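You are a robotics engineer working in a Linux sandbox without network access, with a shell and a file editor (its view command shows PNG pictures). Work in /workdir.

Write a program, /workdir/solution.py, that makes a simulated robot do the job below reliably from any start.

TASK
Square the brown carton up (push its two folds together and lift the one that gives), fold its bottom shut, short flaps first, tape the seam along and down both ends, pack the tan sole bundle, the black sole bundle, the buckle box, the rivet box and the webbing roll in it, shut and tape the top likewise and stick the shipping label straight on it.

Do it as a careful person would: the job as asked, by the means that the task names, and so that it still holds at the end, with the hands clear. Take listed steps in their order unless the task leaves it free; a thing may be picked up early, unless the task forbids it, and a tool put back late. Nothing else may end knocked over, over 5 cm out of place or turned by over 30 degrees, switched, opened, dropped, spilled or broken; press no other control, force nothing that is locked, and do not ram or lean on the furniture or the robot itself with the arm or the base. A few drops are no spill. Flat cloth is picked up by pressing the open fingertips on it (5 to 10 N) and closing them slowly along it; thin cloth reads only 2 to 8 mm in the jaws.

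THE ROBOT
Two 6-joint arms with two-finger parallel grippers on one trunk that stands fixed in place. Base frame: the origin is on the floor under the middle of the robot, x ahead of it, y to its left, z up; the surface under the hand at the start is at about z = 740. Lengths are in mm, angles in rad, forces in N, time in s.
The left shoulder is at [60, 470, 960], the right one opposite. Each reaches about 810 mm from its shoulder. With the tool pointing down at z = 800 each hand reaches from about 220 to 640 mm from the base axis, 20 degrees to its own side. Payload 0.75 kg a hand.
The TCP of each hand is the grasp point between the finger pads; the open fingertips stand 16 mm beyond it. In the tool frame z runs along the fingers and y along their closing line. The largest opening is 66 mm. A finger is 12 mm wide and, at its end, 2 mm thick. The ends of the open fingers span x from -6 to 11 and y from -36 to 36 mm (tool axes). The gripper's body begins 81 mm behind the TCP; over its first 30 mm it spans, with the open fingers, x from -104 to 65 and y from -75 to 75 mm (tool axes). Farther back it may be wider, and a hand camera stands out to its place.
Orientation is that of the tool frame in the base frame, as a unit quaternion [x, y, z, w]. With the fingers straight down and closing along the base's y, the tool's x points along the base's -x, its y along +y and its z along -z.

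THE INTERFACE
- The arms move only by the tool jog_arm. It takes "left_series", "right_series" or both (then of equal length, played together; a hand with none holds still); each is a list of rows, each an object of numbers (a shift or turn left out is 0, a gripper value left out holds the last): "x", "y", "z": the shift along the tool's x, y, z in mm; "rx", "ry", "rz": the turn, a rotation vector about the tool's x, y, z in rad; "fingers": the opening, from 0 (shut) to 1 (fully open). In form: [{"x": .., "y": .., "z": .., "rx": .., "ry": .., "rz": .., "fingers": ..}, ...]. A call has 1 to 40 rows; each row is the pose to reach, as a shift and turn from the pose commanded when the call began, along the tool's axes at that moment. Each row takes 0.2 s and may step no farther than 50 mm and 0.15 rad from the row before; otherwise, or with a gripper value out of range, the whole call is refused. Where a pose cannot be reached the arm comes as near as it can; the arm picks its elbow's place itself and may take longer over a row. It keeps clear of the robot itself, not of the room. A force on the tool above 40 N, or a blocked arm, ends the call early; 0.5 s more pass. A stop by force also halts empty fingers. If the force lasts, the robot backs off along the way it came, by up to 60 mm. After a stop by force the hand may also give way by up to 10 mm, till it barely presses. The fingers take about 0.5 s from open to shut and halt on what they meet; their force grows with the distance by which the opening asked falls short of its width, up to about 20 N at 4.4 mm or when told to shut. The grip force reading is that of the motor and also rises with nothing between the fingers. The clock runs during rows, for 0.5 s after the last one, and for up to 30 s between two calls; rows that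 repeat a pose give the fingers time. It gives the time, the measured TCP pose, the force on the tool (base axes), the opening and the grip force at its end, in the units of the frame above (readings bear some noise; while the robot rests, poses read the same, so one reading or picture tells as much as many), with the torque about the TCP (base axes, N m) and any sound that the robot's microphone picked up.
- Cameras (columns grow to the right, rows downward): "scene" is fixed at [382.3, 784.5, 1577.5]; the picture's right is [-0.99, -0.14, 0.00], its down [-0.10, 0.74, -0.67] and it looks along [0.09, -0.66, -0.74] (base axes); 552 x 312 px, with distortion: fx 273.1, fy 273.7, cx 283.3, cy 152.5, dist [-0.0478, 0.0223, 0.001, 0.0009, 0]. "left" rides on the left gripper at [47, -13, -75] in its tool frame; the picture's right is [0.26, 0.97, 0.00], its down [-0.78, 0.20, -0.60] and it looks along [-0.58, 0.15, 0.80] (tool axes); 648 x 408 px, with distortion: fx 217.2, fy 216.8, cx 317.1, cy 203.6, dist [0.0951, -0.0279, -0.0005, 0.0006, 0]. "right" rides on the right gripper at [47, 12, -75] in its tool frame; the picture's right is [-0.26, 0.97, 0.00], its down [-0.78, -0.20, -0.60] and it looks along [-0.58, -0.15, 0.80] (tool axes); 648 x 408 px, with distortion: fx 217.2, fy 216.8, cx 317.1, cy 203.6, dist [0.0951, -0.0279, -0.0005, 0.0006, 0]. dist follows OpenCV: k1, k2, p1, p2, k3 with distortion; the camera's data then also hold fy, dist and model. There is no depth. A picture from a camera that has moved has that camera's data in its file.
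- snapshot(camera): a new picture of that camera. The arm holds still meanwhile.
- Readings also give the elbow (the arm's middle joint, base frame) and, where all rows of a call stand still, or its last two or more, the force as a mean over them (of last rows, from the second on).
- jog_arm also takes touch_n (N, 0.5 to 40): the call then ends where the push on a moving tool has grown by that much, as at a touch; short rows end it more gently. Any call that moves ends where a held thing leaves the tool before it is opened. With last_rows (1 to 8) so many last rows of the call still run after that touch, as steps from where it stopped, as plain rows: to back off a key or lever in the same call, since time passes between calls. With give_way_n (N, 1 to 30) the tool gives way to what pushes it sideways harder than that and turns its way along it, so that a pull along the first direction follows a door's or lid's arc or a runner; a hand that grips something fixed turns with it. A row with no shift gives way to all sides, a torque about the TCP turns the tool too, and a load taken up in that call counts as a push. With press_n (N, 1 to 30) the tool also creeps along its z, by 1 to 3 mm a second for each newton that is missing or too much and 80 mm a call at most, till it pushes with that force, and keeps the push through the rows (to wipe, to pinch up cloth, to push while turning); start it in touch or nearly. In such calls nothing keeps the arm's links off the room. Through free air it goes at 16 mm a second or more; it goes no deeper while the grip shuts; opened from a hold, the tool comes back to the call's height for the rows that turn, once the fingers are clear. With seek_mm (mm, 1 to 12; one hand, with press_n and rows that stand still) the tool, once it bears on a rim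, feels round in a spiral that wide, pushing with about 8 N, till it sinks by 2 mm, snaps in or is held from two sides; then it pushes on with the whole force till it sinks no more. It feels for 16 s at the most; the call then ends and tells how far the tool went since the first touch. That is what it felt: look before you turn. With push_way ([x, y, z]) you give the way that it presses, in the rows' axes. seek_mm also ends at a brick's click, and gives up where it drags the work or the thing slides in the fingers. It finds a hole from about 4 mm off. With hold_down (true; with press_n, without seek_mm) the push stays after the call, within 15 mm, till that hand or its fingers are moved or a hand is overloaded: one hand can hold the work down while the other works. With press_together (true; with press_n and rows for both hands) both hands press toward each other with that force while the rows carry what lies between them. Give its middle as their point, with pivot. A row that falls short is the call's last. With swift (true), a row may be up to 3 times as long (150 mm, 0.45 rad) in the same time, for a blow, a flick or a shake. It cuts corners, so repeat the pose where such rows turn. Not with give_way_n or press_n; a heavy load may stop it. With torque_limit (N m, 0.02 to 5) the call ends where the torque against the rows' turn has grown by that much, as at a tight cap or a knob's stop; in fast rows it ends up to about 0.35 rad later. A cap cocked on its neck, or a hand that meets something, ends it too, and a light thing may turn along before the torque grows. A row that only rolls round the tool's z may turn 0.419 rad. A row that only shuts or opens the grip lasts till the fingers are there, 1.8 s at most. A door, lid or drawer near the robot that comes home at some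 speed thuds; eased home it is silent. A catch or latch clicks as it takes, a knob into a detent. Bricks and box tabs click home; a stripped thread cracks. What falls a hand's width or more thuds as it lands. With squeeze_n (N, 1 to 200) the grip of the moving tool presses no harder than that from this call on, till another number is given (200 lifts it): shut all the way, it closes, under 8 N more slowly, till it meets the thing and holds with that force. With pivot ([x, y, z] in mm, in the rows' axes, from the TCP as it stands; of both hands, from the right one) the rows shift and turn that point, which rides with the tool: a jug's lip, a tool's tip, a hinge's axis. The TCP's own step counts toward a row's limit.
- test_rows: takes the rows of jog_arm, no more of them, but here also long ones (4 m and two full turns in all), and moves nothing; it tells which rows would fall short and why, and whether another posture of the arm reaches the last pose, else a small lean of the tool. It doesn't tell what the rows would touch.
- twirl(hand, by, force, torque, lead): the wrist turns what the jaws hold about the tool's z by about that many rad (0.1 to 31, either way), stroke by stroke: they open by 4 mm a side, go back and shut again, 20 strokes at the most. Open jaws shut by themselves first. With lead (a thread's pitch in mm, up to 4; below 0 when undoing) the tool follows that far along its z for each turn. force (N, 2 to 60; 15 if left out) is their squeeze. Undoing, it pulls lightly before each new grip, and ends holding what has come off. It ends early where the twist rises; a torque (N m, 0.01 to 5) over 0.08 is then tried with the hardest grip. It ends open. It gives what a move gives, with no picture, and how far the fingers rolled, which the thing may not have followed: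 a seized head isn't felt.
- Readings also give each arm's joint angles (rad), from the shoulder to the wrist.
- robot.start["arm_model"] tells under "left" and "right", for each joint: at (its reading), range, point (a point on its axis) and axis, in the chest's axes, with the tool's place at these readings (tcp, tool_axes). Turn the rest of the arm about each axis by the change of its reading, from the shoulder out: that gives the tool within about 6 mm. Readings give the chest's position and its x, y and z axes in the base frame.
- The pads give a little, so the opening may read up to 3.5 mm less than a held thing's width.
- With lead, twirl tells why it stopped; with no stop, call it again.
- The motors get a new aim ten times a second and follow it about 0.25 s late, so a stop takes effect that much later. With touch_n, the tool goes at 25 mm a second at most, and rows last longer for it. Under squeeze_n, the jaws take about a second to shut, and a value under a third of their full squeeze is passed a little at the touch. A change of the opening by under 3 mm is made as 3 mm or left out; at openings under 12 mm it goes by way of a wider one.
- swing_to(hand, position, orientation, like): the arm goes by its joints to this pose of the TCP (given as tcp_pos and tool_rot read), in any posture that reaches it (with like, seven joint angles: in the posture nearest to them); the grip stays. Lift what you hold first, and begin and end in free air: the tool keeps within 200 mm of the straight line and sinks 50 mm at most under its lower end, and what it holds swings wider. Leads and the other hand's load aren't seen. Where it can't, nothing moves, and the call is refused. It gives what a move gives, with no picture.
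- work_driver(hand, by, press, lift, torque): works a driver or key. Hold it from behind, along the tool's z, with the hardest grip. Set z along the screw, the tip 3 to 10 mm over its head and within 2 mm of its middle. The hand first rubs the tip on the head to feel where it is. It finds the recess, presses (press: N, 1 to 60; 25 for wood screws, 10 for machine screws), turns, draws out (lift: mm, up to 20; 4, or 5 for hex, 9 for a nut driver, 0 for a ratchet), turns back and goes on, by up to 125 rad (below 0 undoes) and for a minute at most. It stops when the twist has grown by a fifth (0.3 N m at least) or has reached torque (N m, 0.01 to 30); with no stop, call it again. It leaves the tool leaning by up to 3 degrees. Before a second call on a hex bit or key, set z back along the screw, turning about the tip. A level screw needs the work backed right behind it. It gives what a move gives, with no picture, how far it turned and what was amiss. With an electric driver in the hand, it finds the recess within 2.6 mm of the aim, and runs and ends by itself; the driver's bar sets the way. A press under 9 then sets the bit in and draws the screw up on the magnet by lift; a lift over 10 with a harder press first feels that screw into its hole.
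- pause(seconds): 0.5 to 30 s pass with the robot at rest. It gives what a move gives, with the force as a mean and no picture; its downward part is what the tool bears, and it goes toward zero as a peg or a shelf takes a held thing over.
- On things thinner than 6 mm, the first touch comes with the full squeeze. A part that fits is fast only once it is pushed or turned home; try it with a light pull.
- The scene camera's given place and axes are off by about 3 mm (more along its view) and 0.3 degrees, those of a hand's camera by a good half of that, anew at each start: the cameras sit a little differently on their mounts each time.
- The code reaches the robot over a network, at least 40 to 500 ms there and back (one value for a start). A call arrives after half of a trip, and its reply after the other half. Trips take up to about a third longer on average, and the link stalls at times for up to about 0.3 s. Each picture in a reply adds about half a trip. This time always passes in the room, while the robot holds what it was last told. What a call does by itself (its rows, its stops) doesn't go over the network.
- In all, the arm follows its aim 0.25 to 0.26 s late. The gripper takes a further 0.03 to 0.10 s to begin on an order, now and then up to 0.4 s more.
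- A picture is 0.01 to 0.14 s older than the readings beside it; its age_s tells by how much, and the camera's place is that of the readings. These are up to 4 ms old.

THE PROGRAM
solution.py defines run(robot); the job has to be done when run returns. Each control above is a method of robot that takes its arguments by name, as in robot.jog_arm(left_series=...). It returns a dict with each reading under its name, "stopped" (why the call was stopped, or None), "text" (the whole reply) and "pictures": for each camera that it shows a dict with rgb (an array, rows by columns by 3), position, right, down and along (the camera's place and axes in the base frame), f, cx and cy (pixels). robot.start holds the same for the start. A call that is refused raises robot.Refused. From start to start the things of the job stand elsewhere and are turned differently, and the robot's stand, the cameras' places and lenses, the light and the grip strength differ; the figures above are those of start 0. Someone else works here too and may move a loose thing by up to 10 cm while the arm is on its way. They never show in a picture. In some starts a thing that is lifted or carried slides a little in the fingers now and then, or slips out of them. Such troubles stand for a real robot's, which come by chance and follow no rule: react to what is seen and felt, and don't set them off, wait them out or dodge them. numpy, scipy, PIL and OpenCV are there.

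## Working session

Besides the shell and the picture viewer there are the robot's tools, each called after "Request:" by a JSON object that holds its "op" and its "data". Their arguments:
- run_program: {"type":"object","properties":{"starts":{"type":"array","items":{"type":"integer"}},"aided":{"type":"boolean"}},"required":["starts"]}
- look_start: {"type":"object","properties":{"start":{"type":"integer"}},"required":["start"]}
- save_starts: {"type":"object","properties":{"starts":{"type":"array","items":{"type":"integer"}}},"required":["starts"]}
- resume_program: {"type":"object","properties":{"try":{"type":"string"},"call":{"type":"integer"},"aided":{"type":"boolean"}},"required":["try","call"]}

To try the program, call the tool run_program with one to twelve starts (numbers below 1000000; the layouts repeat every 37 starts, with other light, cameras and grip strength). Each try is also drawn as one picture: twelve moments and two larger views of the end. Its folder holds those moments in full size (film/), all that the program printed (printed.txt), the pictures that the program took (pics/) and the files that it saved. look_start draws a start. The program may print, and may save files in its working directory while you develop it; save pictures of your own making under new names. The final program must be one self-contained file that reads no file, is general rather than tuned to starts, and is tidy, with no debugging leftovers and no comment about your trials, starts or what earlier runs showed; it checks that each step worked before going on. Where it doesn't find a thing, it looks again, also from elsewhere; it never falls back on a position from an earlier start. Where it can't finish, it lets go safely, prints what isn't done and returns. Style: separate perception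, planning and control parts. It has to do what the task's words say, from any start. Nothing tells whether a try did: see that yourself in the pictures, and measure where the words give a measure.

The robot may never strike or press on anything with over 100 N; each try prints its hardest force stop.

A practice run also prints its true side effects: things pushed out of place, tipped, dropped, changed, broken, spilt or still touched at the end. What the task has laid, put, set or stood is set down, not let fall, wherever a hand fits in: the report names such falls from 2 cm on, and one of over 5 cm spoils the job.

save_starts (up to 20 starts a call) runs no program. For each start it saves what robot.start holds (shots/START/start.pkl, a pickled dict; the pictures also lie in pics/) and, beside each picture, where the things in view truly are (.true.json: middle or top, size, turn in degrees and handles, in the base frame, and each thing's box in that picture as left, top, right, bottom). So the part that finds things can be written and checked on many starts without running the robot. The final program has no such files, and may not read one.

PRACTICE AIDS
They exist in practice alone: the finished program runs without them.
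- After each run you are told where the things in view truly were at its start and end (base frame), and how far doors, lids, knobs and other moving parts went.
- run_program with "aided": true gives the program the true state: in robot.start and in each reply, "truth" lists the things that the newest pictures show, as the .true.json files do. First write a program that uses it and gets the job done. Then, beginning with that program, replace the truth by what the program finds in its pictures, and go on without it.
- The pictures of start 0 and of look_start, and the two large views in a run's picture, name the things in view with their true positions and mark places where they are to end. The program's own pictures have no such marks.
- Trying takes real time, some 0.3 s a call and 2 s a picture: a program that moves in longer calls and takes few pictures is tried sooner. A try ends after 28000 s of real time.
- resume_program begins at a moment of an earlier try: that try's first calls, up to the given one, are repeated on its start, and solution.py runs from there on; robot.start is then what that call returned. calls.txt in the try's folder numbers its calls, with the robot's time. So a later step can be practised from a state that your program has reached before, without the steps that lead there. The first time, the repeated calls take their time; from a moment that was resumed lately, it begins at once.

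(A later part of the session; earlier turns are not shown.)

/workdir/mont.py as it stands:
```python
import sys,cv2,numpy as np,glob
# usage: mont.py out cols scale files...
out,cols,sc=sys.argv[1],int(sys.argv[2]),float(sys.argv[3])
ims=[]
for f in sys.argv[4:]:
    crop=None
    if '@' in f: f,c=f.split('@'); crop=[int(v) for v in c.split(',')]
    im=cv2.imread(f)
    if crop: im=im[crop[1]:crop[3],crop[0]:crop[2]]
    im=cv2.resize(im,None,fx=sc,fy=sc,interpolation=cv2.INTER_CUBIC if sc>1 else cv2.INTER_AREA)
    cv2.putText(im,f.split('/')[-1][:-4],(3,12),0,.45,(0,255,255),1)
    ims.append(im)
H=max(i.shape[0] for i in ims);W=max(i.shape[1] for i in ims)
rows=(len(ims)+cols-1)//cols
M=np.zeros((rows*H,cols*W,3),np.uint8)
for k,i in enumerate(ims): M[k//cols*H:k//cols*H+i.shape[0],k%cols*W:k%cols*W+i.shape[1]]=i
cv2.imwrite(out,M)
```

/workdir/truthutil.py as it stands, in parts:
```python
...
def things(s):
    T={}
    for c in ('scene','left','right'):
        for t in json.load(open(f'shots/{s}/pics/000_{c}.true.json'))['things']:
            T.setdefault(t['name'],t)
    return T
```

View /workdir/v/a.png

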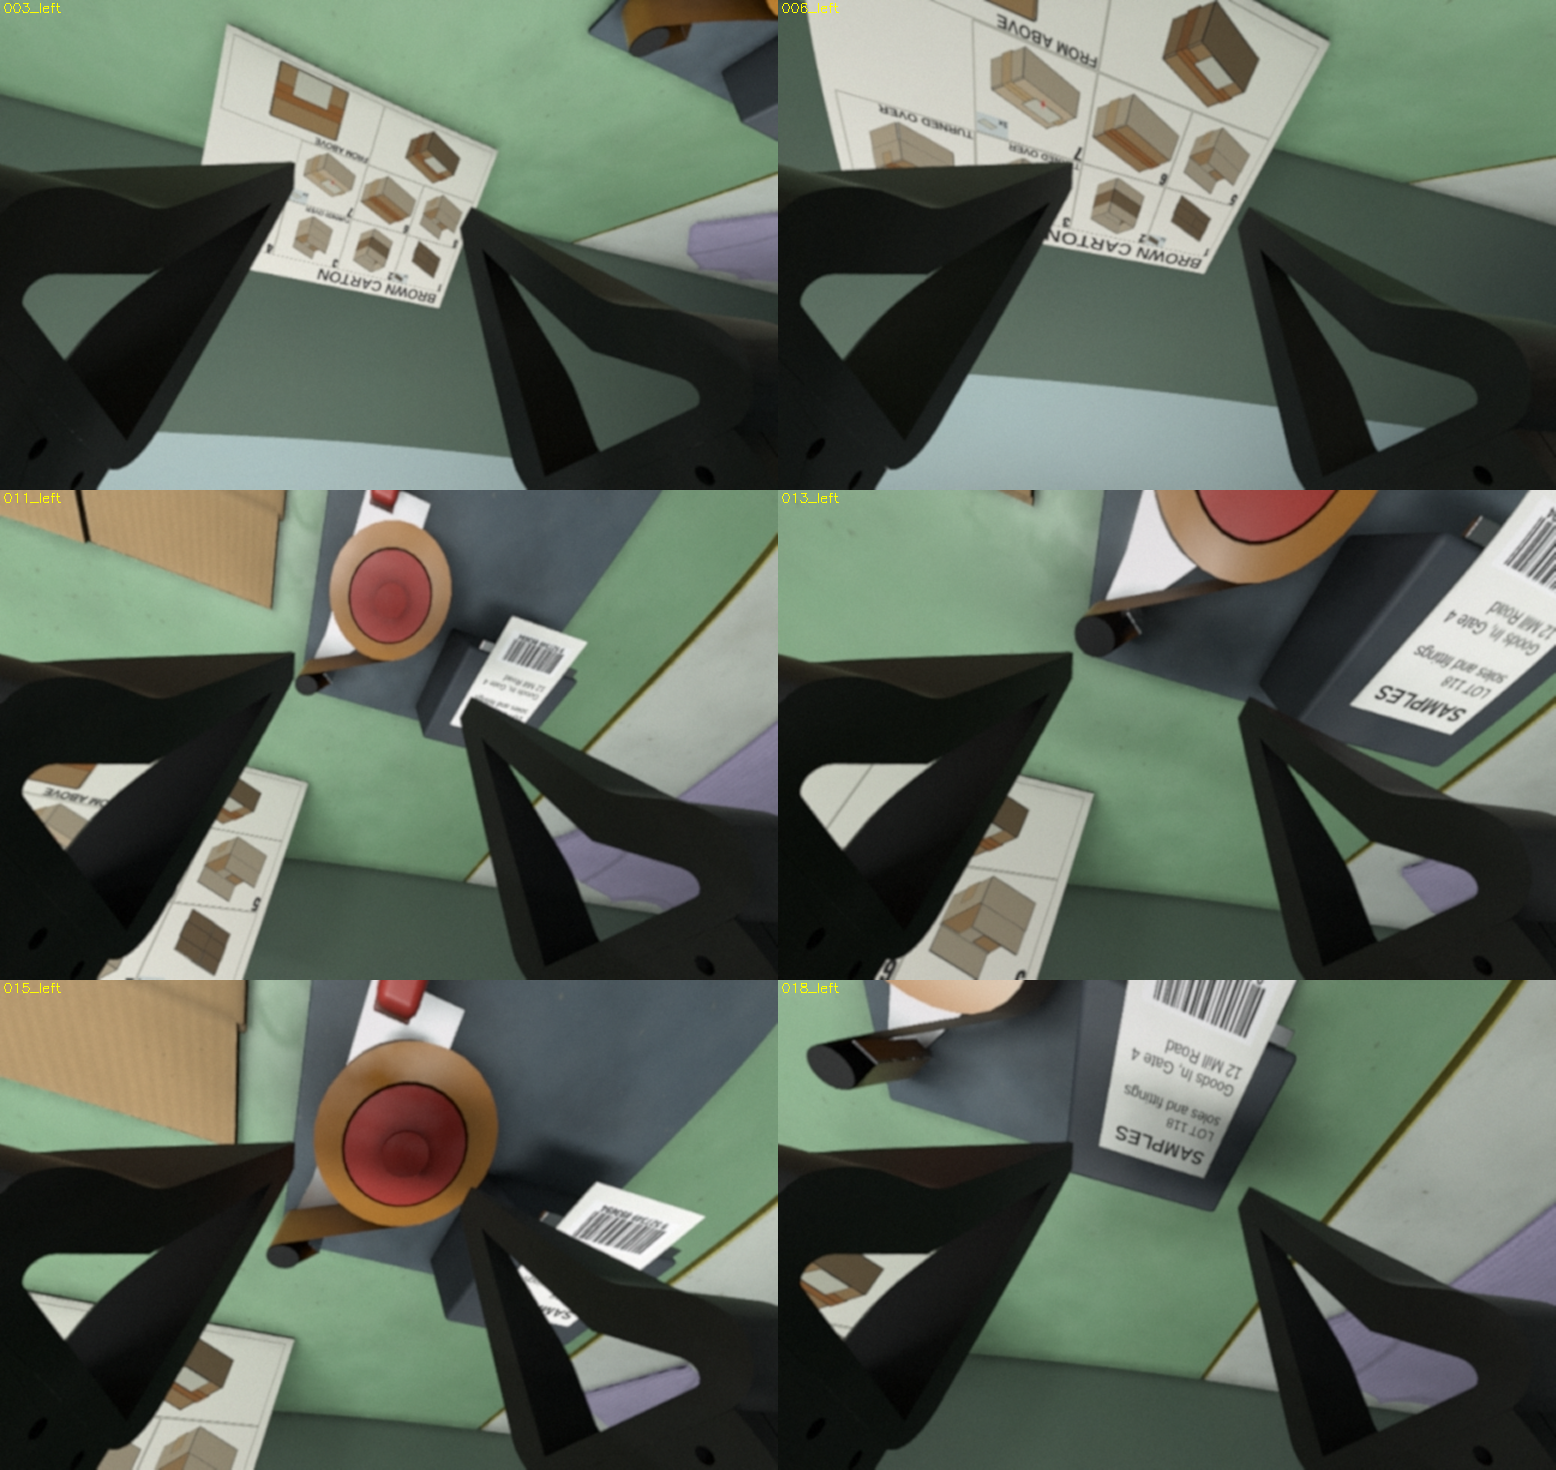

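```bash
cd /workdir; python3 -c "
import cv2,numpy as np
im=cv2.imread('runs/004_start0/pics/006_left.png')[0:240,20:470]
im=cv2.rotate(im,cv2.ROTATE_180)
im2=cv2.imread('runs/004_start0/pics/003_left.png')[10:270,160:420]
im2=cv2.rotate(im2,cv2.ROTATE_180)
a=cv2.resize(im,None,fx=3,fy=3,interpolation=cv2.INTER_CUBIC);b=cv2.resize(im2,(720,720),interpolation=cv2.INTER_CUBIC)
cv2.imwrite('v/a.png',np.hstack([a,b]))
"; python3 -c "
import json
for t in json.load(open('/workdir/runs/004_start0/truth0.json'))[:3]: print(t)"
```

```text
{'name': 'tan sole bundle', 'centre': [565.0, -374.0, 768.0], 'size': [54.0, 142.0, 38.0], 'yaw': 83.0, 'tilt': 0, 'foot_top_z': [749.0, 787.0]}
{'name': 'brown carton inside', 'top': [362.0, 150.0, 823.0], 'size': [208.0, 148.0], 'yaw': -94.0}
{'name': 'black sole bundle', 'centre': [580.0, -285.0, 768.0], 'size': [49.0, 129.0, 38.0], 'yaw': 83.0, 'tilt': 0, 'foot_top_z': [749.0, 787.0]}
```

View /workdir/v/a.png

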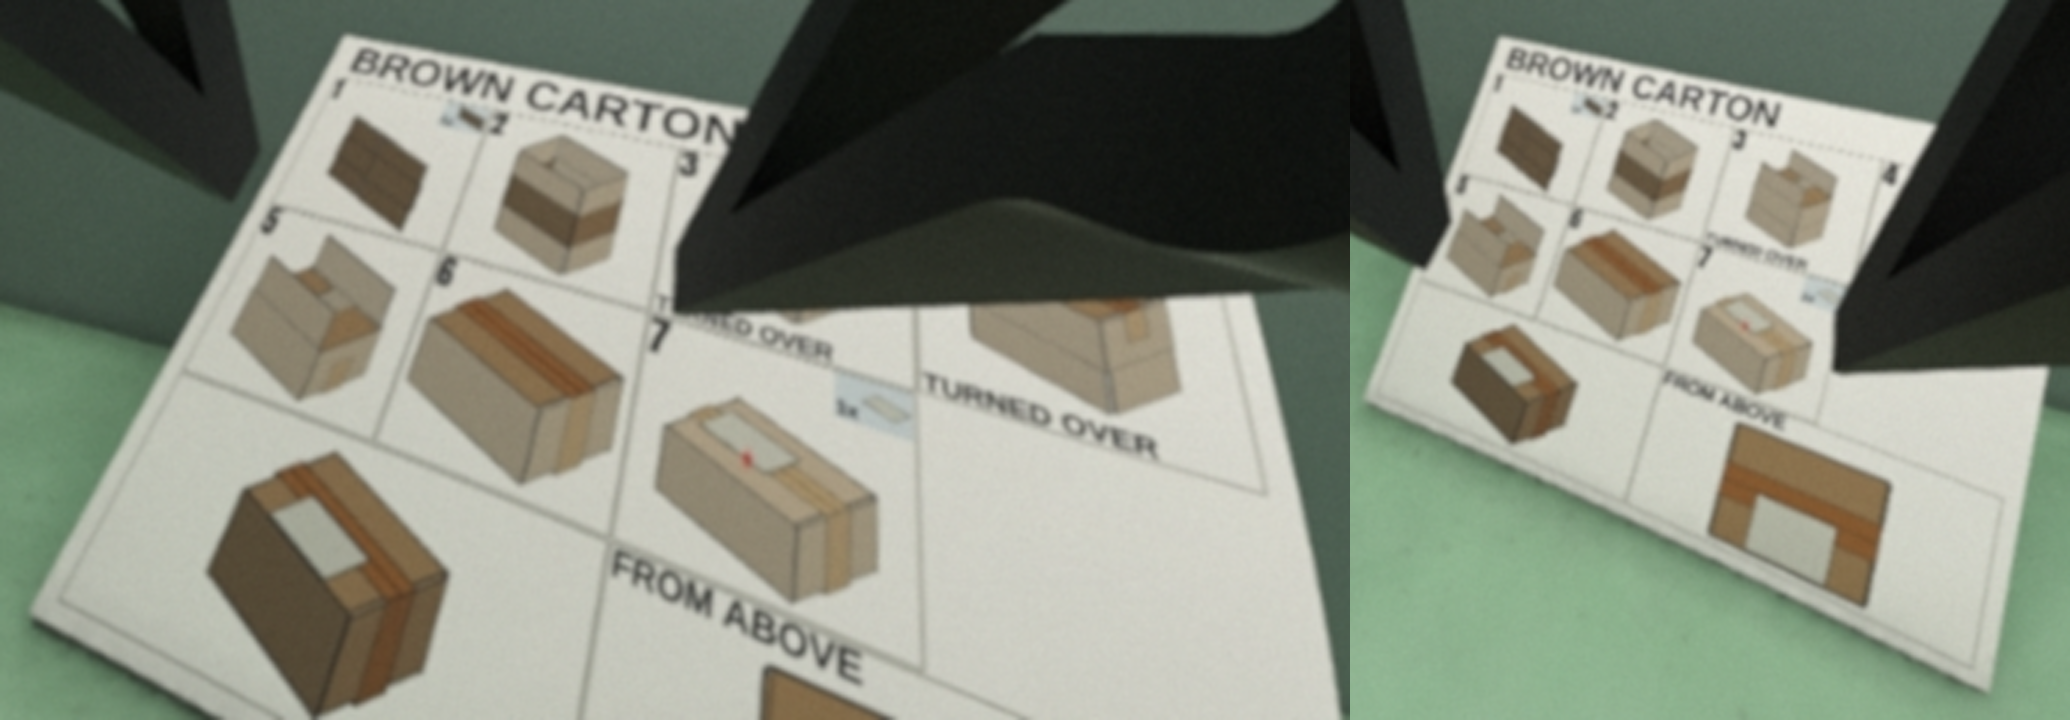

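```bash
cd /workdir; mkdir -p src; cat > src/kin.py <<'E'
import numpy as np
import cv2
from scipy.spatial.transform import Rotation, Slerp

SIDE = {'left': 1.0, 'right': -1.0}
DOWN = np.diag([-1.0, 1.0, -1.0])
UPPER_ARM, FOREARM, HAND, ELBOW_OFFSET = 305.8, 300.0, 199.7, 0.1965
JOINT_RANGE = np.array([[-3.054, 3.054], [-1.815, 1.221], [0.035, 3.106],
                        [-3.054, 3.054], [-1.832, 2.199], [-3.054, 3.054]])


def vec(*values):
    return np.array(values, float)


def unit(v):
    return np.asarray(v, float) / np.linalg.norm(v)


def turn(axis, degrees):
    return Rotation.from_rotvec(unit(axis) * np.radians(degrees)).as_matrix()


def rx(degrees):
    return turn((1, 0, 0), degrees)


def ry(degrees):
    return turn((0, 1, 0), degrees)


def rz(degrees):
    return turn((0, 0, 1), degrees)


def rotvec(R):
    return Rotation.from_matrix(R).as_rotvec()


def aim(z, x):
    """Tool axes with the fingers along z and the camera side towards x."""
    z = unit(z)
    x = unit(np.asarray(x, float) - z * np.dot(x, z))
    return np.column_stack([x, np.cross(z, x), z])


def shoulder(side):
    return vec(60.0, 470.0 * SIDE[side], 960.0)


def forward(side, q):
    """Elbow, wrist, TCP and tool axes for six joint angles."""
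    s = -SIDE[side]
    d = np.degrees(q)
    base = rz(s * d[0])
    elbow = shoulder(side) + base @ ry(d[1] + np.degrees(ELBOW_OFFSET)) @ vec(0, 0, UPPER_ARM)
    fore = base @ ry(d[1] + d[2])
    wrist = elbow + fore[:, 2] * FOREARM
    R = fore @ rz(s * d[3]) @ ry(d[4]) @ rz(s * d[5])
    return elbow, wrist, wrist + R[:, 2] * HAND, R


def inverse(side, p, R):
    """Both wrist solutions (elbow up) for a tool pose; empty when out of reach."""
    s = -SIDE[side]
    w = p - R[:, 2] * HAND - shoulder(side)
    reach = np.linalg.norm(w)
    c = (reach ** 2 - UPPER_ARM ** 2 - FOREARM ** 2) / (2 * UPPER_ARM * FOREARM)
    if abs(c) > 1:
        return []
    bend = np.arccos(c)
    upper = np.arctan2(np.hypot(w[0], w[1]), w[2]) - np.arctan2(FOREARM * np.sin(bend), UPPER_ARM + FOREARM * c)
    waist = np.arctan2(w[1], w[0])
    M = (rz(np.degrees(waist)) @ ry(np.degrees(upper + bend))).T @ R
    pitch = np.arccos(np.clip(M[2, 2], -1, 1))
    found = []
    for k in (1, -1):
        found.append(vec(s * waist, upper - ELBOW_OFFSET, bend + ELBOW_OFFSET,
                         s * np.arctan2(k * M[1, 2], k * M[0, 2]), k * pitch,
                         s * np.arctan2(k * M[2, 1], -k * M[2, 0])))
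    return found


def joint_margin(q):
    return float(min((q - JOINT_RANGE[:, 0]).min(), (JOINT_RANGE[:, 1] - q).min()))
E
python3 -c "
exec(open('src/kin.py').read())
import pickle
for s in range(3):
  d=pickle.load(open(f'shots/{s}/start.pkl','rb'))
  for h in SIDE:
    q=np.delete(d['arm_model'][h]['at'],2)
    e,w,p,R=forward(h,q)
    Rm=Rotation.from_quat(d[h+'_tool_rot']).as_matrix()
    print(p.round(1),d[h+'_tcp_pos'],np.degrees(rotvec(R.T@Rm)).round(2),(inverse(h,p,R)[0]-q).round(4), 'sag q',(q-inverse(h,p,DOWN)[0]).round(3))
"
cat > src/dev0.py <<'E'
import pickle, os
class Rig:
    def __init__(s, robot, cmd=None):
        s.robot=robot; s.last=robot.start; s.log=[]; s.truth={}
        s.note(robot.start,'start')
        s.cmd=cmd or {h:(s.pose(h)[0],DOWN.copy()) for h in SIDE}
    def note(s,r,what):
        for t in r.get('truth',[]): s.truth[t['name']]=t
        s.log.append((what,{k:v for k,v in r.items() if k not in('pictures','text')},dict(getattr(s,'cmd',{}))))
    def save(s): pickle.dump(s.log,open('log.pkl','wb'))
    def pose(s,h): return np.array(s.last[h+'_tcp_pos']),Rotation.from_quat(s.last[h+'_tool_rot']).as_matrix()
    def q(s,h): return np.delete(s.last[h+'_joint angles'],2)
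    def snap(s,c):
        r=s.robot.snapshot(camera=c); s.note(r,'snap '+c); return r['pictures'][c]
    def play(s,tracks,**kw):
        """tracks: side -> list of (p,R,fingers)"""
        n=max(len(t) for t in tracks.values())
        for a in range(0,n,40):
            series={}; ends={}
            for h,t in tracks.items():
                t=(t+[t[-1]]*n)[a:min(n,a+40)]
                p0,R0=s.cmd[h]; rows=[]
                for p,R,f in t:
                    row=dict(zip(('x','y','z','rx','ry','rz'),map(float,np.r_[R0.T@(p-p0),rotvec(R0.T@R)])))
                    if f is not None: row['fingers']=float(f)
                    rows.append(row)
                series[h+'_series']=rows; ends[h]=t[-1][:2]
            r=s.robot.jog_arm(**series,**kw); s.last=r
            s.cmd.update(ends)
            s.note(r,'jog')
            extra=[l for l in r['text'].split('\n') if not l.startswith(('t:','left_','right_','chest','left joints','right joints'))]
            if extra: print('   !!',extra)
            if r['stopped']:
                for h in tracks: s.cmd[h]=s.pose(h)
                return r['stopped']
    def track(s,h,way,f=None,step=30,rot=.1):
        out=[]; p0,R0=s.cmd[h]
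        for p,R in way:
            p=np.array(p,float); R=R0 if R is None else R
            w=rotvec(R0.T@R); n=int(max(1,np.ceil(np.linalg.norm(p-p0)/step-1e-6),np.ceil(np.linalg.norm(w)/rot-1e-6)))
            out+=[(p0+(p-p0)*i/n,R0@Rotation.from_rotvec(w*i/n).as_matrix(),f) for i in range(1,n+1)]
            p0,R0=p,R
        return out
    def move(s,f=None,step=30,rot=.1,left=None,right=None,show=True,**kw):
        ways={h:w for h,w in (('left',left),('right',right)) if w is not None}
        st=s.play({h:s.track(h,w,f,step,rot) for h,w in ways.items()},**kw)
        if show:
            for h in ways: s.show(h)
        return st
    def go(s,h,p,R=None,**kw): return s.move(**{h:[(p,R)]},**kw)
    def grip(s,h,f,n=4,**kw):
        s.play({h:[(*s.cmd[h],f)]*n},**kw); print('  grip',h,s.last[h+'_grip_width'],s.last[h+'_gripper_force'])
    def show(s,h):
        p,R=s.pose(h); pc,Rc=s.cmd[h]
        print(f"{len(s.log)-1:3d} {h[0]} cmd{pc.round().astype(int)} err{(p-pc).round(1)} rot{np.degrees(rotvec(R@Rc.T)).round(1)} F{np.round(s.last[h+'_wrist_force'])} w{s.last[h+'_grip_width']}")
    def carton(s):
        T={t['name']:t for t in s.log[-1][1].get('truth',[])}
        print('   carton:',' '.join(f"{''.join(w[0] for w in n.split()[2:])}={t['now']:.0f}" for n,t in sorted(T.items()) if 'now' in t),{k:T['brown carton inside'][k] for k in('top','yaw')} if 'brown carton inside' in T else '')
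def run(robot):
    g=Rig(robot)
    try: main(g)
    finally: g.save()
E
cat > b.sh <<'E'
#!/bin/bash
# build dev solution: kin + dev0 + stdin
cat /workdir/src/kin.py /workdir/src/dev0.py - > /workdir/solution.py
E
chmod +x b.sh
./b.sh <<'E'
def main(g):
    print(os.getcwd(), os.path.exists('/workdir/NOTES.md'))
    # right hand posed, left camera looks at it
    RR=aim((0,1,0),(0,0,-1))
    g.move(right=[((400,-60,1000),RR)],left=[((400,200,1080),DOWN)])
    g.go('left',(400,30,1130),rz(-90)@DOWN); g.snap('left')
    g.go('right',(400,-60,1000),RR@rz(90)); g.snap('left')
    g.grip('right',0); g.snap('left')
    g.move(right=[((350,-300,1050),DOWN)],left=[((450,300,1000),DOWN)])
    # gun from the sides
    g.go('left',(560,330,870),rz(60)@DOWN); g.snap('left')
    g.go('left',(600,270,850),aim((0,1,-1),(0,1,1))); g.snap('left')
    g.go('left',(590,275,815),aim((0.3,1,-1),(0,1,1))); g.snap('left')
    g.go('left',(480,250,880),aim((0,1,-1),(0,1,1))); g.snap('left')
    g.go('left',(560,370,920),DOWN)
    g.go('left',(560,390,880),rz(-90)@DOWN); g.snap('left')
    g.go('left',(590,385,850),rz(-140)@DOWN); g.snap('left')
    g.snap('scene')
E
```

```text
[ 372.1  189.8 1007.4] [372.1, 189.9, 1007.7] [ 0.04 -0.06 -0.07] [ 0. -0.  0.  0. -0. -0.] sag q [-0.     0.015 -0.022  0.001  0.029 -0.004]
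[ 268.7 -107.1 1059.2] [268.6, -107.3, 1059.2] [ 0.02 -0.03  0.04] [-0. -0.  0. -0. -0.  0.] sag q [-0.     0.015 -0.021  0.     0.027 -0.005]
[ 270.8  102.9 1068.2] [270.8, 103.2, 1068.3] [-0.07 -0.09 -0.04] [ 0. -0.  0.  0. -0.  0.] sag q [-0.     0.017 -0.023  0.001  0.029 -0.005]
[ 359.7 -212.4 1018.1] [359.7, -212.3, 1018.2] [-0.02  0.02  0.01] [ 0.  0. -0.  0.  0.  0.] sag q [-0.     0.013 -0.018  0.001  0.024 -0.007]
[335.8 110.4 991.2] [335.9, 110.6, 991.3] [-0.07 -0.03 -0.03] [-0.  0. -0.  0.  0. -0.] sag q [ 0.001  0.016 -0.024 -0.002  0.031 -0.002]
[ 356.8 -216.7 1058.7] [356.7, -216.8, 1058.6] [ 0.03 -0.04  0.06] [-0.  0. -0. -0.  0.  0.] sag q [-0.     0.015 -0.019  0.001  0.026 -0.005]
```

Request:
{"op": "run_program", "data": {"starts": [0], "aided": true}}

```text
start 0: the program ran to its end; ended at 46 s after 22 calls; force stops 0; side effects: none; picture: runs/005_start0/film.png
truly, at the start (base frame, mm): tan sole bundle middle [565.0, -374.0, 768.0], turned 83.0 degrees; brown carton inside top [362.0, 150.0, 823.0], turned -94.0 degrees; black sole bundle middle [580.0, -285.0, 768.0], turned 83.0 degrees; buckle box middle [411.0, -356.0, 767.0], turned 76.0 degrees; rivet box middle [424.0, -279.0, 765.0], turned 76.0 degrees; webbing roll middle [453.0, -200.0, 761.0], turned 80.0 degrees; shipping label middle [532.0, 503.0, 824.0], turned -92.0 degrees; brown carton left wall middle [408.0, 177.0, 748.0], turned to 2.0 degrees (shut 90.0, open 0.0); brown carton left bottom flap middle [321.0, 183.0, 748.0], turned to 0.0 degrees (shut 90.0, open 0.0); brown carton front bottom flap middle [315.0, 153.0, 742.0], turned to 0.0 degrees (shut 90.0, open 0.0); brown carton left top flap middle [496.0, 171.0, 748.0], turned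 to 0.0 degrees (shut 90.0, open 0.0); brown carton front top flap middle [497.0, 141.0, 742.0], turned to 0.0 degrees (shut 90.0, open 0.0); red tape gun middle [455.0, 356.0, 778.0], turned -2.0 degrees; brown carton back bottom flap middle [304.0, -6.0, 751.0], turned to 0.0 degrees (shut 90.0, open 0.0); brown carton back wall middle [395.0, -12.0, 751.0], turned to 178.0 degrees (shut 90.0, open 0.0); brown carton back top flap middle [486.0, -19.0, 751.0], turned to 0.0 degrees (shut 90.0, open 0.0)
truly, at the end (base frame, mm): tan sole bundle middle [565.0, -374.0, 768.0], turned 83.0 degrees; brown carton inside top [362.0, 150.0, 823.0], turned -94.0 degrees; black sole bundle middle [580.0, -285.0, 768.0], turned 83.0 degrees; buckle box middle [411.0, -356.0, 767.0], turned 76.0 degrees; rivet box middle [424.0, -279.0, 765.0], turned 76.0 degrees; webbing roll middle [453.0, -200.0, 761.0], turned 80.0 degrees; shipping label middle [532.0, 503.0, 824.0], turned -92.0 degrees; tape and label board middle [464.0, 431.0, 744.0], turned -92.0 degrees; red tape gun middle [455.0, 356.0, 778.0], turned -3.0 degrees; label feeder middle [558.0, 502.0, 786.0], turned -92.0 degrees; brown carton left bottom flap middle [321.0, 183.0, 748.0], turned to 0.0 degrees (shut 90.0, open 0.0); sample board middle [514.0, -289.0, 744.0], turned 80.0 degrees; brown carton left wall middle [408.0, 177.0, 748.0], turned to 2.0 degrees (shut 90.0, open 0.0); brown carton front bottom flap middle [315.0, 153.0, 742.0], turned to 0.0 degrees (shut 90.0, open 0.0); brown carton left top flap middle [496.0, 171.0, 748.0], turned to 0.0 degrees (shut 90.0, open 0.0); brown carton right wall middle [393.0, -43.0, 745.0], turned to 2.0 degrees (shut 90.0, open 0.0)
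truly, parts that move: brown carton left wall turns from 90 (shut) to 0 (open) degrees: 2 at the start, 2 to 2 on the way, 2 at the end; brown carton left bottom flap turns from 90 (shut) to 0 (open) degrees: 0 at the start, 0 to 0 on the way, 0 at the end; brown carton front bottom flap turns from 90 (shut) to 0 (open) degrees: 0 at the start, 0 to 0 on the way, 0 at the end; brown carton left top flap turns from 90 (shut) to 0 (open) degrees: 0 at the start, 0 to 0 on the way, 0 at the end; brown carton front top flap turns from 90 (shut) to 0 (open) degrees: 0 at the start, 0 to 0 on the way, 0 at the end; brown carton back bottom flap turns from 90 (shut) to 0 (open) degrees: 0 at the start, 0 to 0 on the way, 0 at the end; brown carton back wall turns from 90 (shut) to 0 (open) degrees: 178 at the start, 178 to 178 on the way, 178 at the end; brown carton back top flap turns from 90 (shut) to 0 (open) degrees: 0 at the start, 0 to 0 on the way, 0 at the end
/workdir/runs/005_start0 True
  1 l cmd[ 400  200 1080] err[-1.3 -2.1  1.1] rot[ 0.7  0.8 -0.1] F[-3.  4. -2.] w66.0
  1 r cmd[ 400  -60 1000] err[-4.4  1.2 -1.6] rot[-1.2  1.4  0.3] F[-3. -2.  1.] w66.0
   !! ['left hand out of reach, approached as far as the arm can: row 9 (row 9: joint 5 at its end (1 is at the shoulder); short by 10.0 mm and 0.087 rad)']
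  2 l cmd[ 400   30 1130] err[  2.1  83.3 -25.6] rot[ 1.1  0.6 44.4] F[-1.  2. -1.] w66.0
  4 r cmd[ 400  -60 1000] err[-3.4  1.2 -1.1] rot[-0.8  0.6  0.4] F[-2. -1.  1.] w66.0
  grip right 0.0 15.7
  8 l cmd[ 450  300 1000] err[-200.6   40.6  -21.5] rot[ 0.8  0.5 43.3] F[ 2. -3. -0.] w66.0
  8 r cmd[ 350 -300 1050] err[ 0.1 -1.9 -3.6] rot[-0.5  1.6  0. ] F[ 0.  1. -2.] w0.0
  9 l cmd[560 330 870] err[-252.2  108.1  -18.2] rot[ 0.1  0.2 43.2] F[-1.  0.  1.] w66.0
 11 l cmd[600 270 850] err[-227.2  156.   -21.1] rot[ 0.5  0.5 44.5] F[-3.  2.  1.] w66.0
 13 l cmd[590 275 815] err[-216.   149.9   -8.5] rot[-0.8 -1.2 45.5] F[-6.  6. 24.] w66.0
 15 l cmd[480 250 880] err[-178.3   81.8  -26.5] rot[ 1.7  1.1 43.7] F[-1.  0. -2.] w66.0
 17 l cmd[560 370 920] err[-280.2   97.5  -21.5] rot[ 0.4  0.9 43.3] F[ 3. -1.  1.] w66.0
 18 l cmd[560 390 880] err[-294.    91.7  -16.9] rot[-0.1  0.2 43.7] F[ 0. -1.  2.] w66.0
 20 l cmd[590 385 850] err[-305.   113.5  -20.1] rot[ 0.3  1.1 44.2] F[-2. -0.  0.] w66.0
```

```bash
cd /workdir; P=runs/005_start0/pics; ls $P | grep png | tr '\n' ' '; python3 mont.py v/a.png 3 0.9 $(ls $P/*left.png | sed -n '2,10p')
```

```text
000_left.png 000_right.png 000_scene.png 004_left.png 006_left.png 009_left.png 013_left.png 016_left.png 018_left.png 020_left.png 024_left.png 027_left.png 028_scene.png 
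```

View /workdir/v/a.png

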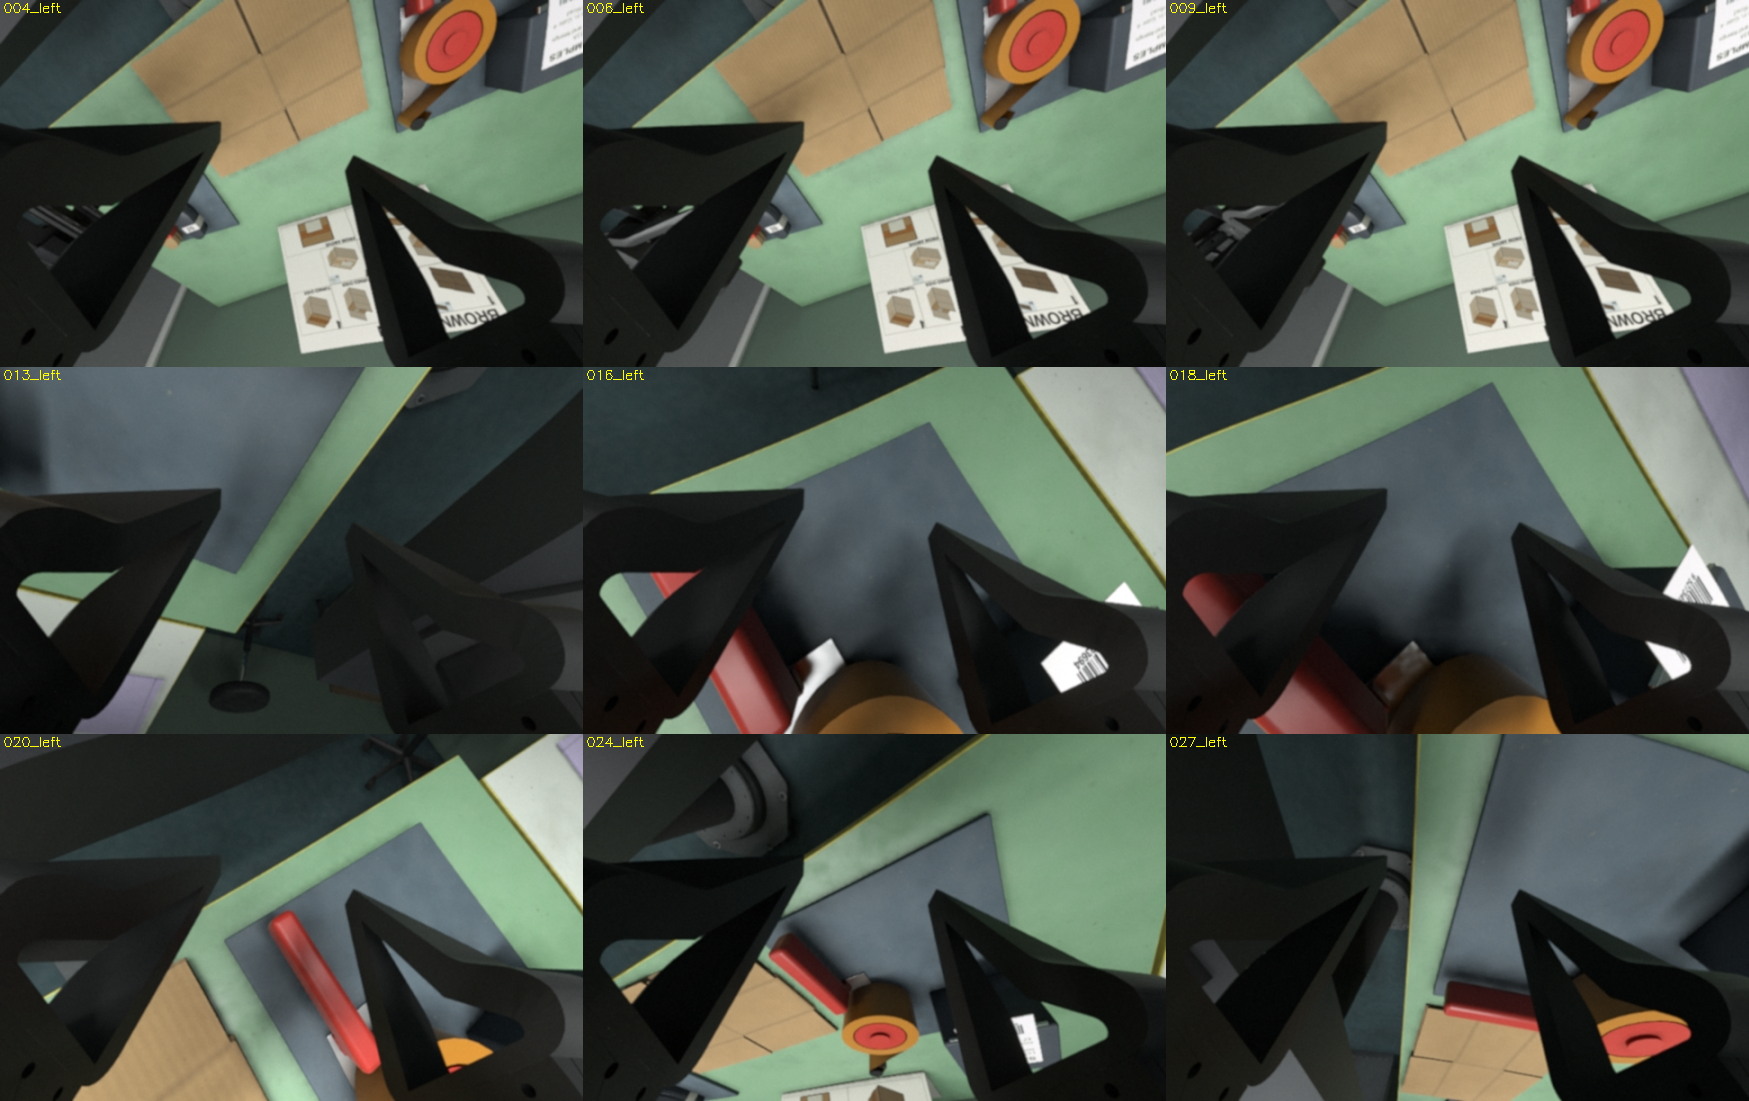

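```bash
cd /workdir; python3 - <<'E'
s=open('src/dev0.py').read()
s=s.replace('''        n=max(len(t) for t in tracks.values())
''','''        n=max(len(t) for t in tracks.values())
        for h,t in tracks.items():
            q=s.q(h)
            for i,(p,R,f) in enumerate(t):
                sol=inverse(h,p,R)
                if not sol: raise RuntimeError(f'{h} row {i} {p.round()} out of reach')
                q2=min(sol,key=lambda a:np.abs((a-q+np.pi)%(2*np.pi)-np.pi).sum())
                if joint_margin(q2)<0.01 or np.abs(q2-q).max()>1.2: raise RuntimeError(f'{h} row {i} {p.round()} joints {q.round(2)} {q2.round(2)}')
                q=q2
''')
s=s.replace('''    def track(''','''    def swing(s,h,p,R,flip=0):
        p=np.array(p,float); q=inverse(h,p,R)[flip]
        r=s.robot.swing_to(hand=h,position=[float(v) for v in p],orientation=[float(v) for v in Rotation.from_matrix(R).as_quat()],like=[float(v) for v in np.insert(q,2,0)])
        s.last=r; s.cmd[h]=(p,R); s.note(r,'swing'); s.show(h)
    def track(''')
open('src/dev0.py','w').write(s)
E
cat > mock.py <<'E'
import sys,pickle,os,numpy as np
ns={}
exec(open('/workdir/solution.py').read(),ns)
from scipy.spatial.transform import Rotation
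class M:
    class Refused(Exception): pass
    def __init__(s,start):
        s.start=pickle.load(open(f'/workdir/shots/{start}/start.pkl','rb'))
        import truthutil
        s.start['truth']=list(truthutil.things(start).values())
        s.cmd={h:(np.array(s.start[h+'_tcp_pos']),ns['DOWN']) for h in ('left','right')}
        s.q={h:np.delete(s.start[h+'_joint angles'],2) for h in s.cmd}
    def rep(s):
        r=dict(s.start); r['pictures']={}; r['text']='t:'
        for h,(p,R) in s.cmd.items():
            r[h+'_tcp_pos']=list(p); r[h+'_tool_rot']=list(Rotation.from_matrix(R).as_quat()); r[h+'_joint angles']=list(np.insert(s.q[h],2,0))
        return r
    def set(s,h,p,R):
        s.cmd[h]=(p,R); s.q[h]=min(ns['inverse'](h,p,R),key=lambda a:np.abs(a-s.q[h]).sum())
    def jog_arm(s,**k):
        for h in s.cmd:
            p,R=s.cmd[h]
            for r in k.get(h+'_series',[]):
                s.set(h,p+R@[r.get(a,0) for a in 'xyz'],R@Rotation.from_rotvec([r.get('r'+a,0) for a in 'xyz']).as_matrix())
        return s.rep()
    def swing_to(s,hand,position,orientation,like=None):
        s.q[hand]=np.delete(like,2); s.set(hand,np.array(position),Rotation.from_quat(orientation).as_matrix()); return s.rep()
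    def pause(s,seconds): return s.rep()
    def snapshot(s,camera): return dict(s.start)
m=M(int(sys.argv[1]) if len(sys.argv)>1 else 0)
os.chdir('/tmp'); ns['run'](m)
E
./b.sh <<'E'
def main(g):
    RR=aim((0,1,0),(0,0,-1))
    g.move(right=[((350,60,900),RR)],left=[((400,250,1080),DOWN)])
    g.go('left',(330,-10,1010),rz(-90)@DOWN); g.snap('left')
    g.go('right',(350,60,900),RR@rz(90)); g.snap('left')
    g.grip('right',0); g.snap('left')
    g.go('left',(400,250,1080),DOWN)
    g.move(right=[((350,-300,1050),DOWN)],left=[((450,300,1000),DOWN)])
    # gun from the sides
    g.go('left',(580,400,870),rz(60)@DOWN); g.snap('left')
    g.go('left',(580,290,850),rz(90)@DOWN); g.snap('left')
    g.go('left',(500,320,860),rz(90)@DOWN); g.snap('left')
    g.go('left',(560,370,920),DOWN)
    g.go('left',(590,320,850),rz(-90)@DOWN); g.snap('left')
    g.go('left',(600,370,830),rz(-90)@DOWN); g.snap('left')
    g.go('left',(600,360,840),rz(-140)@DOWN); g.snap('left')
    g.go('left',(560,370,920),DOWN)
    g.swing('left',(400,300,1000),DOWN)
    g.snap('scene')
E
python3 mock.py 2>&1 | tail -3
```

```text
 21 l cmd[600 360 840] err[0. 0. 0.] rot[0. 0. 0.] F[ 0. -0.  0.] w66.0
 23 l cmd[560 370 920] err[0. 0. 0.] rot[0. 0. 0.] F[ 0. -0.  0.] w66.0
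 24 l cmd[ 400  300 1000] err[0. 0. 0.] rot[0. 0. 0.] F[ 0. -0.  0.] w66.0
```

Request:
{"op": "run_program", "data": {"starts": [0], "aided": true}}

```text
start 0: the program ran to its end; ended at 54 s after 25 calls; force stops 0; side effects: none; picture: runs/006_start0/film.png
truly, at the start (base frame, mm): tan sole bundle middle [565.0, -374.0, 768.0], turned 83.0 degrees; brown carton inside top [362.0, 150.0, 823.0], turned -94.0 degrees; black sole bundle middle [580.0, -285.0, 768.0], turned 83.0 degrees; buckle box middle [411.0, -356.0, 767.0], turned 76.0 degrees; rivet box middle [424.0, -279.0, 765.0], turned 76.0 degrees; webbing roll middle [453.0, -200.0, 761.0], turned 80.0 degrees; shipping label middle [532.0, 503.0, 824.0], turned -92.0 degrees; brown carton left wall middle [408.0, 177.0, 748.0], turned to 2.0 degrees (shut 90.0, open 0.0); brown carton left bottom flap middle [321.0, 183.0, 748.0], turned to 0.0 degrees (shut 90.0, open 0.0); brown carton front bottom flap middle [315.0, 153.0, 742.0], turned to 0.0 degrees (shut 90.0, open 0.0); brown carton left top flap middle [496.0, 171.0, 748.0], turned to 0.0 degrees (shut 90.0, open 0.0); brown carton front top flap middle [497.0, 141.0, 742.0], turned to 0.0 degrees (shut 90.0, open 0.0); red tape gun middle [455.0, 356.0, 778.0], turned -2.0 degrees; brown carton back bottom flap middle [304.0, -6.0, 751.0], turned to 0.0 degrees (shut 90.0, open 0.0); brown carton back wall middle [395.0, -12.0, 751.0], turned to 178.0 degrees (shut 90.0, open 0.0); brown carton back top flap middle [486.0, -19.0, 751.0], turned to 0.0 degrees (shut 90.0, open 0.0)
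truly, at the end (base frame, mm): brown carton middle [406.0, 147.0, 742.0], turned -94.0 degrees; tan sole bundle middle [565.0, -374.0, 768.0], turned 83.0 degrees; brown carton inside top [362.0, 150.0, 823.0], turned -94.0 degrees; black sole bundle middle [580.0, -285.0, 768.0], turned 83.0 degrees; buckle box middle [411.0, -356.0, 767.0], turned 76.0 degrees; rivet box middle [424.0, -279.0, 765.0], turned 76.0 degrees; webbing roll middle [453.0, -200.0, 761.0], turned 80.0 degrees; shipping label middle [532.0, 503.0, 824.0], turned -92.0 degrees; red tape gun middle [455.0, 356.0, 778.0], turned -2.0 degrees; brown carton left wall middle [408.0, 177.0, 748.0], turned to 2.0 degrees (shut 90.0, open 0.0); brown carton left bottom flap middle [321.0, 183.0, 748.0], turned to 0.0 degrees (shut 90.0, open 0.0); tape and label board middle [464.0, 431.0, 744.0], turned -92.0 degrees; brown carton left top flap middle [496.0, 171.0, 748.0], turned to 0.0 degrees (shut 90.0, open 0.0); brown carton front bottom flap middle [315.0, 153.0, 742.0], turned to 0.0 degrees (shut 90.0, open 0.0); brown carton front top flap middle [497.0, 141.0, 742.0], turned to 0.0 degrees (shut 90.0, open 0.0); label feeder middle [558.0, 502.0, 786.0], turned -92.0 degrees
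truly, parts that move: brown carton left wall turns from 90 (shut) to 0 (open) degrees: 2 at the start, 2 to 2 on the way, 2 at the end; brown carton left bottom flap turns from 90 (shut) to 0 (open) degrees: 0 at the start, 0 to 0 on the way, 0 at the end; brown carton front bottom flap turns from 90 (shut) to 0 (open) degrees: 0 at the start, 0 to 0 on the way, 0 at the end; brown carton left top flap turns from 90 (shut) to 0 (open) degrees: 0 at the start, 0 to 0 on the way, 0 at the end; brown carton front top flap turns from 90 (shut) to 0 (open) degrees: 0 at the start, 0 to 0 on the way, 0 at the end; brown carton back bottom flap turns from 90 (shut) to 0 (open) degrees: 0 at the start, 0 to 0 on the way, 0 at the end; brown carton back wall turns from 90 (shut) to 0 (open) degrees: 178 at the start, 178 to 178 on the way, 178 at the end; brown carton back top flap turns from 90 (shut) to 0 (open) degrees: 0 at the start, 0 to 0 on the way, 0 at the end
  1 l cmd[ 400  250 1080] err[ 1.6 -3.4 -5.1] rot[ 1.3  1.8 -0.2] F[ 2. -1. -0.] w66.0
  1 r cmd[350  60 900] err[-5.6 -0.1 -3.1] rot[-1.4  1.2  0.3] F[-2. -3.  2.] w66.0
   !! ['left hand out of reach, approached as far as the arm can: row 16 (row 16: the arm is stretched; short by 6.0 mm and 0.035 rad)']
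  2 l cmd[ 330  -10 1010] err[ 3.4  6.7 -1.2] rot[1.3 0.8 2.4] F[-2.  5. -2.] w66.0
  4 r cmd[350  60 900] err[-5.1  0.1 -2.7] rot[-1.1  0.3  0.5] F[-0. -1.  0.] w66.0
  grip right 0.0 15.7
  8 l cmd[ 400  250 1080] err[-2.8  3.5 -3. ] rot[0.9 1.3 1. ] F[ 5. -3.  2.] w66.0
  9 l cmd[ 450  300 1000] err[-9.   7.   5.7] rot[0.2 0.6 1.5] F[-0. -1.  2.] w66.0
  9 r cmd[ 350 -300 1050] err[-0.8  2.6 -4.3] rot[-0.6  1.9  0.6] F[ 0.  1. -2.] w0.0
 10 l cmd[580 400 870] err[-17.4  10.9  -1.4] rot[-0.   1.4  1. ] F[-6.  0.  1.] w66.0
 12 l cmd[580 290 850] err[-12.7  14.1  -1.6] rot[0.2 1.1 1.6] F[-7.  2.  1.] w66.0
 14 l cmd[500 320 860] err[-10.4   9.6  -4.6] rot[0.5 1.9 1.8] F[ 5. -2. -1.] w66.0
 16 l cmd[560 370 920] err[-14.8   8.8  -0.9] rot[0.3 1.4 1.7] F[-6.  2.  0.] w66.0
 17 l cmd[590 320 850] err[-13.1  15.4  -0.6] rot[0.3 1.3 2.4] F[-7.  2.  0.] w66.0
 19 l cmd[600 370 830] err[-10.1  12.6   4.8] rot[0.2 0.4 2.2] F[ 1. -0.  0.] w66.0
 21 l cmd[600 360 840] err[-14.9  16.3  -2.7] rot[0.4 1.9 2.6] F[-6.  1. -0.] w66.0
 23 l cmd[560 370 920] err[-10.6  12.1  -8.4] rot[0.5 1.9 1.3] F[ 7. -1. -0.] w66.0
 24 l cmd[ 400  300 1000] err[  1.8  -0.1 -10.4] rot[ 0.7  1.4 -0.1] F[ 4. -2.  0.] w66.0
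```

```bash
cd /workdir; P=runs/006_start0/pics; python3 mont.py v/a.png 3 1 $(ls $P/*left.png | sed -n '2,10p')
```

```text
(no output)
```

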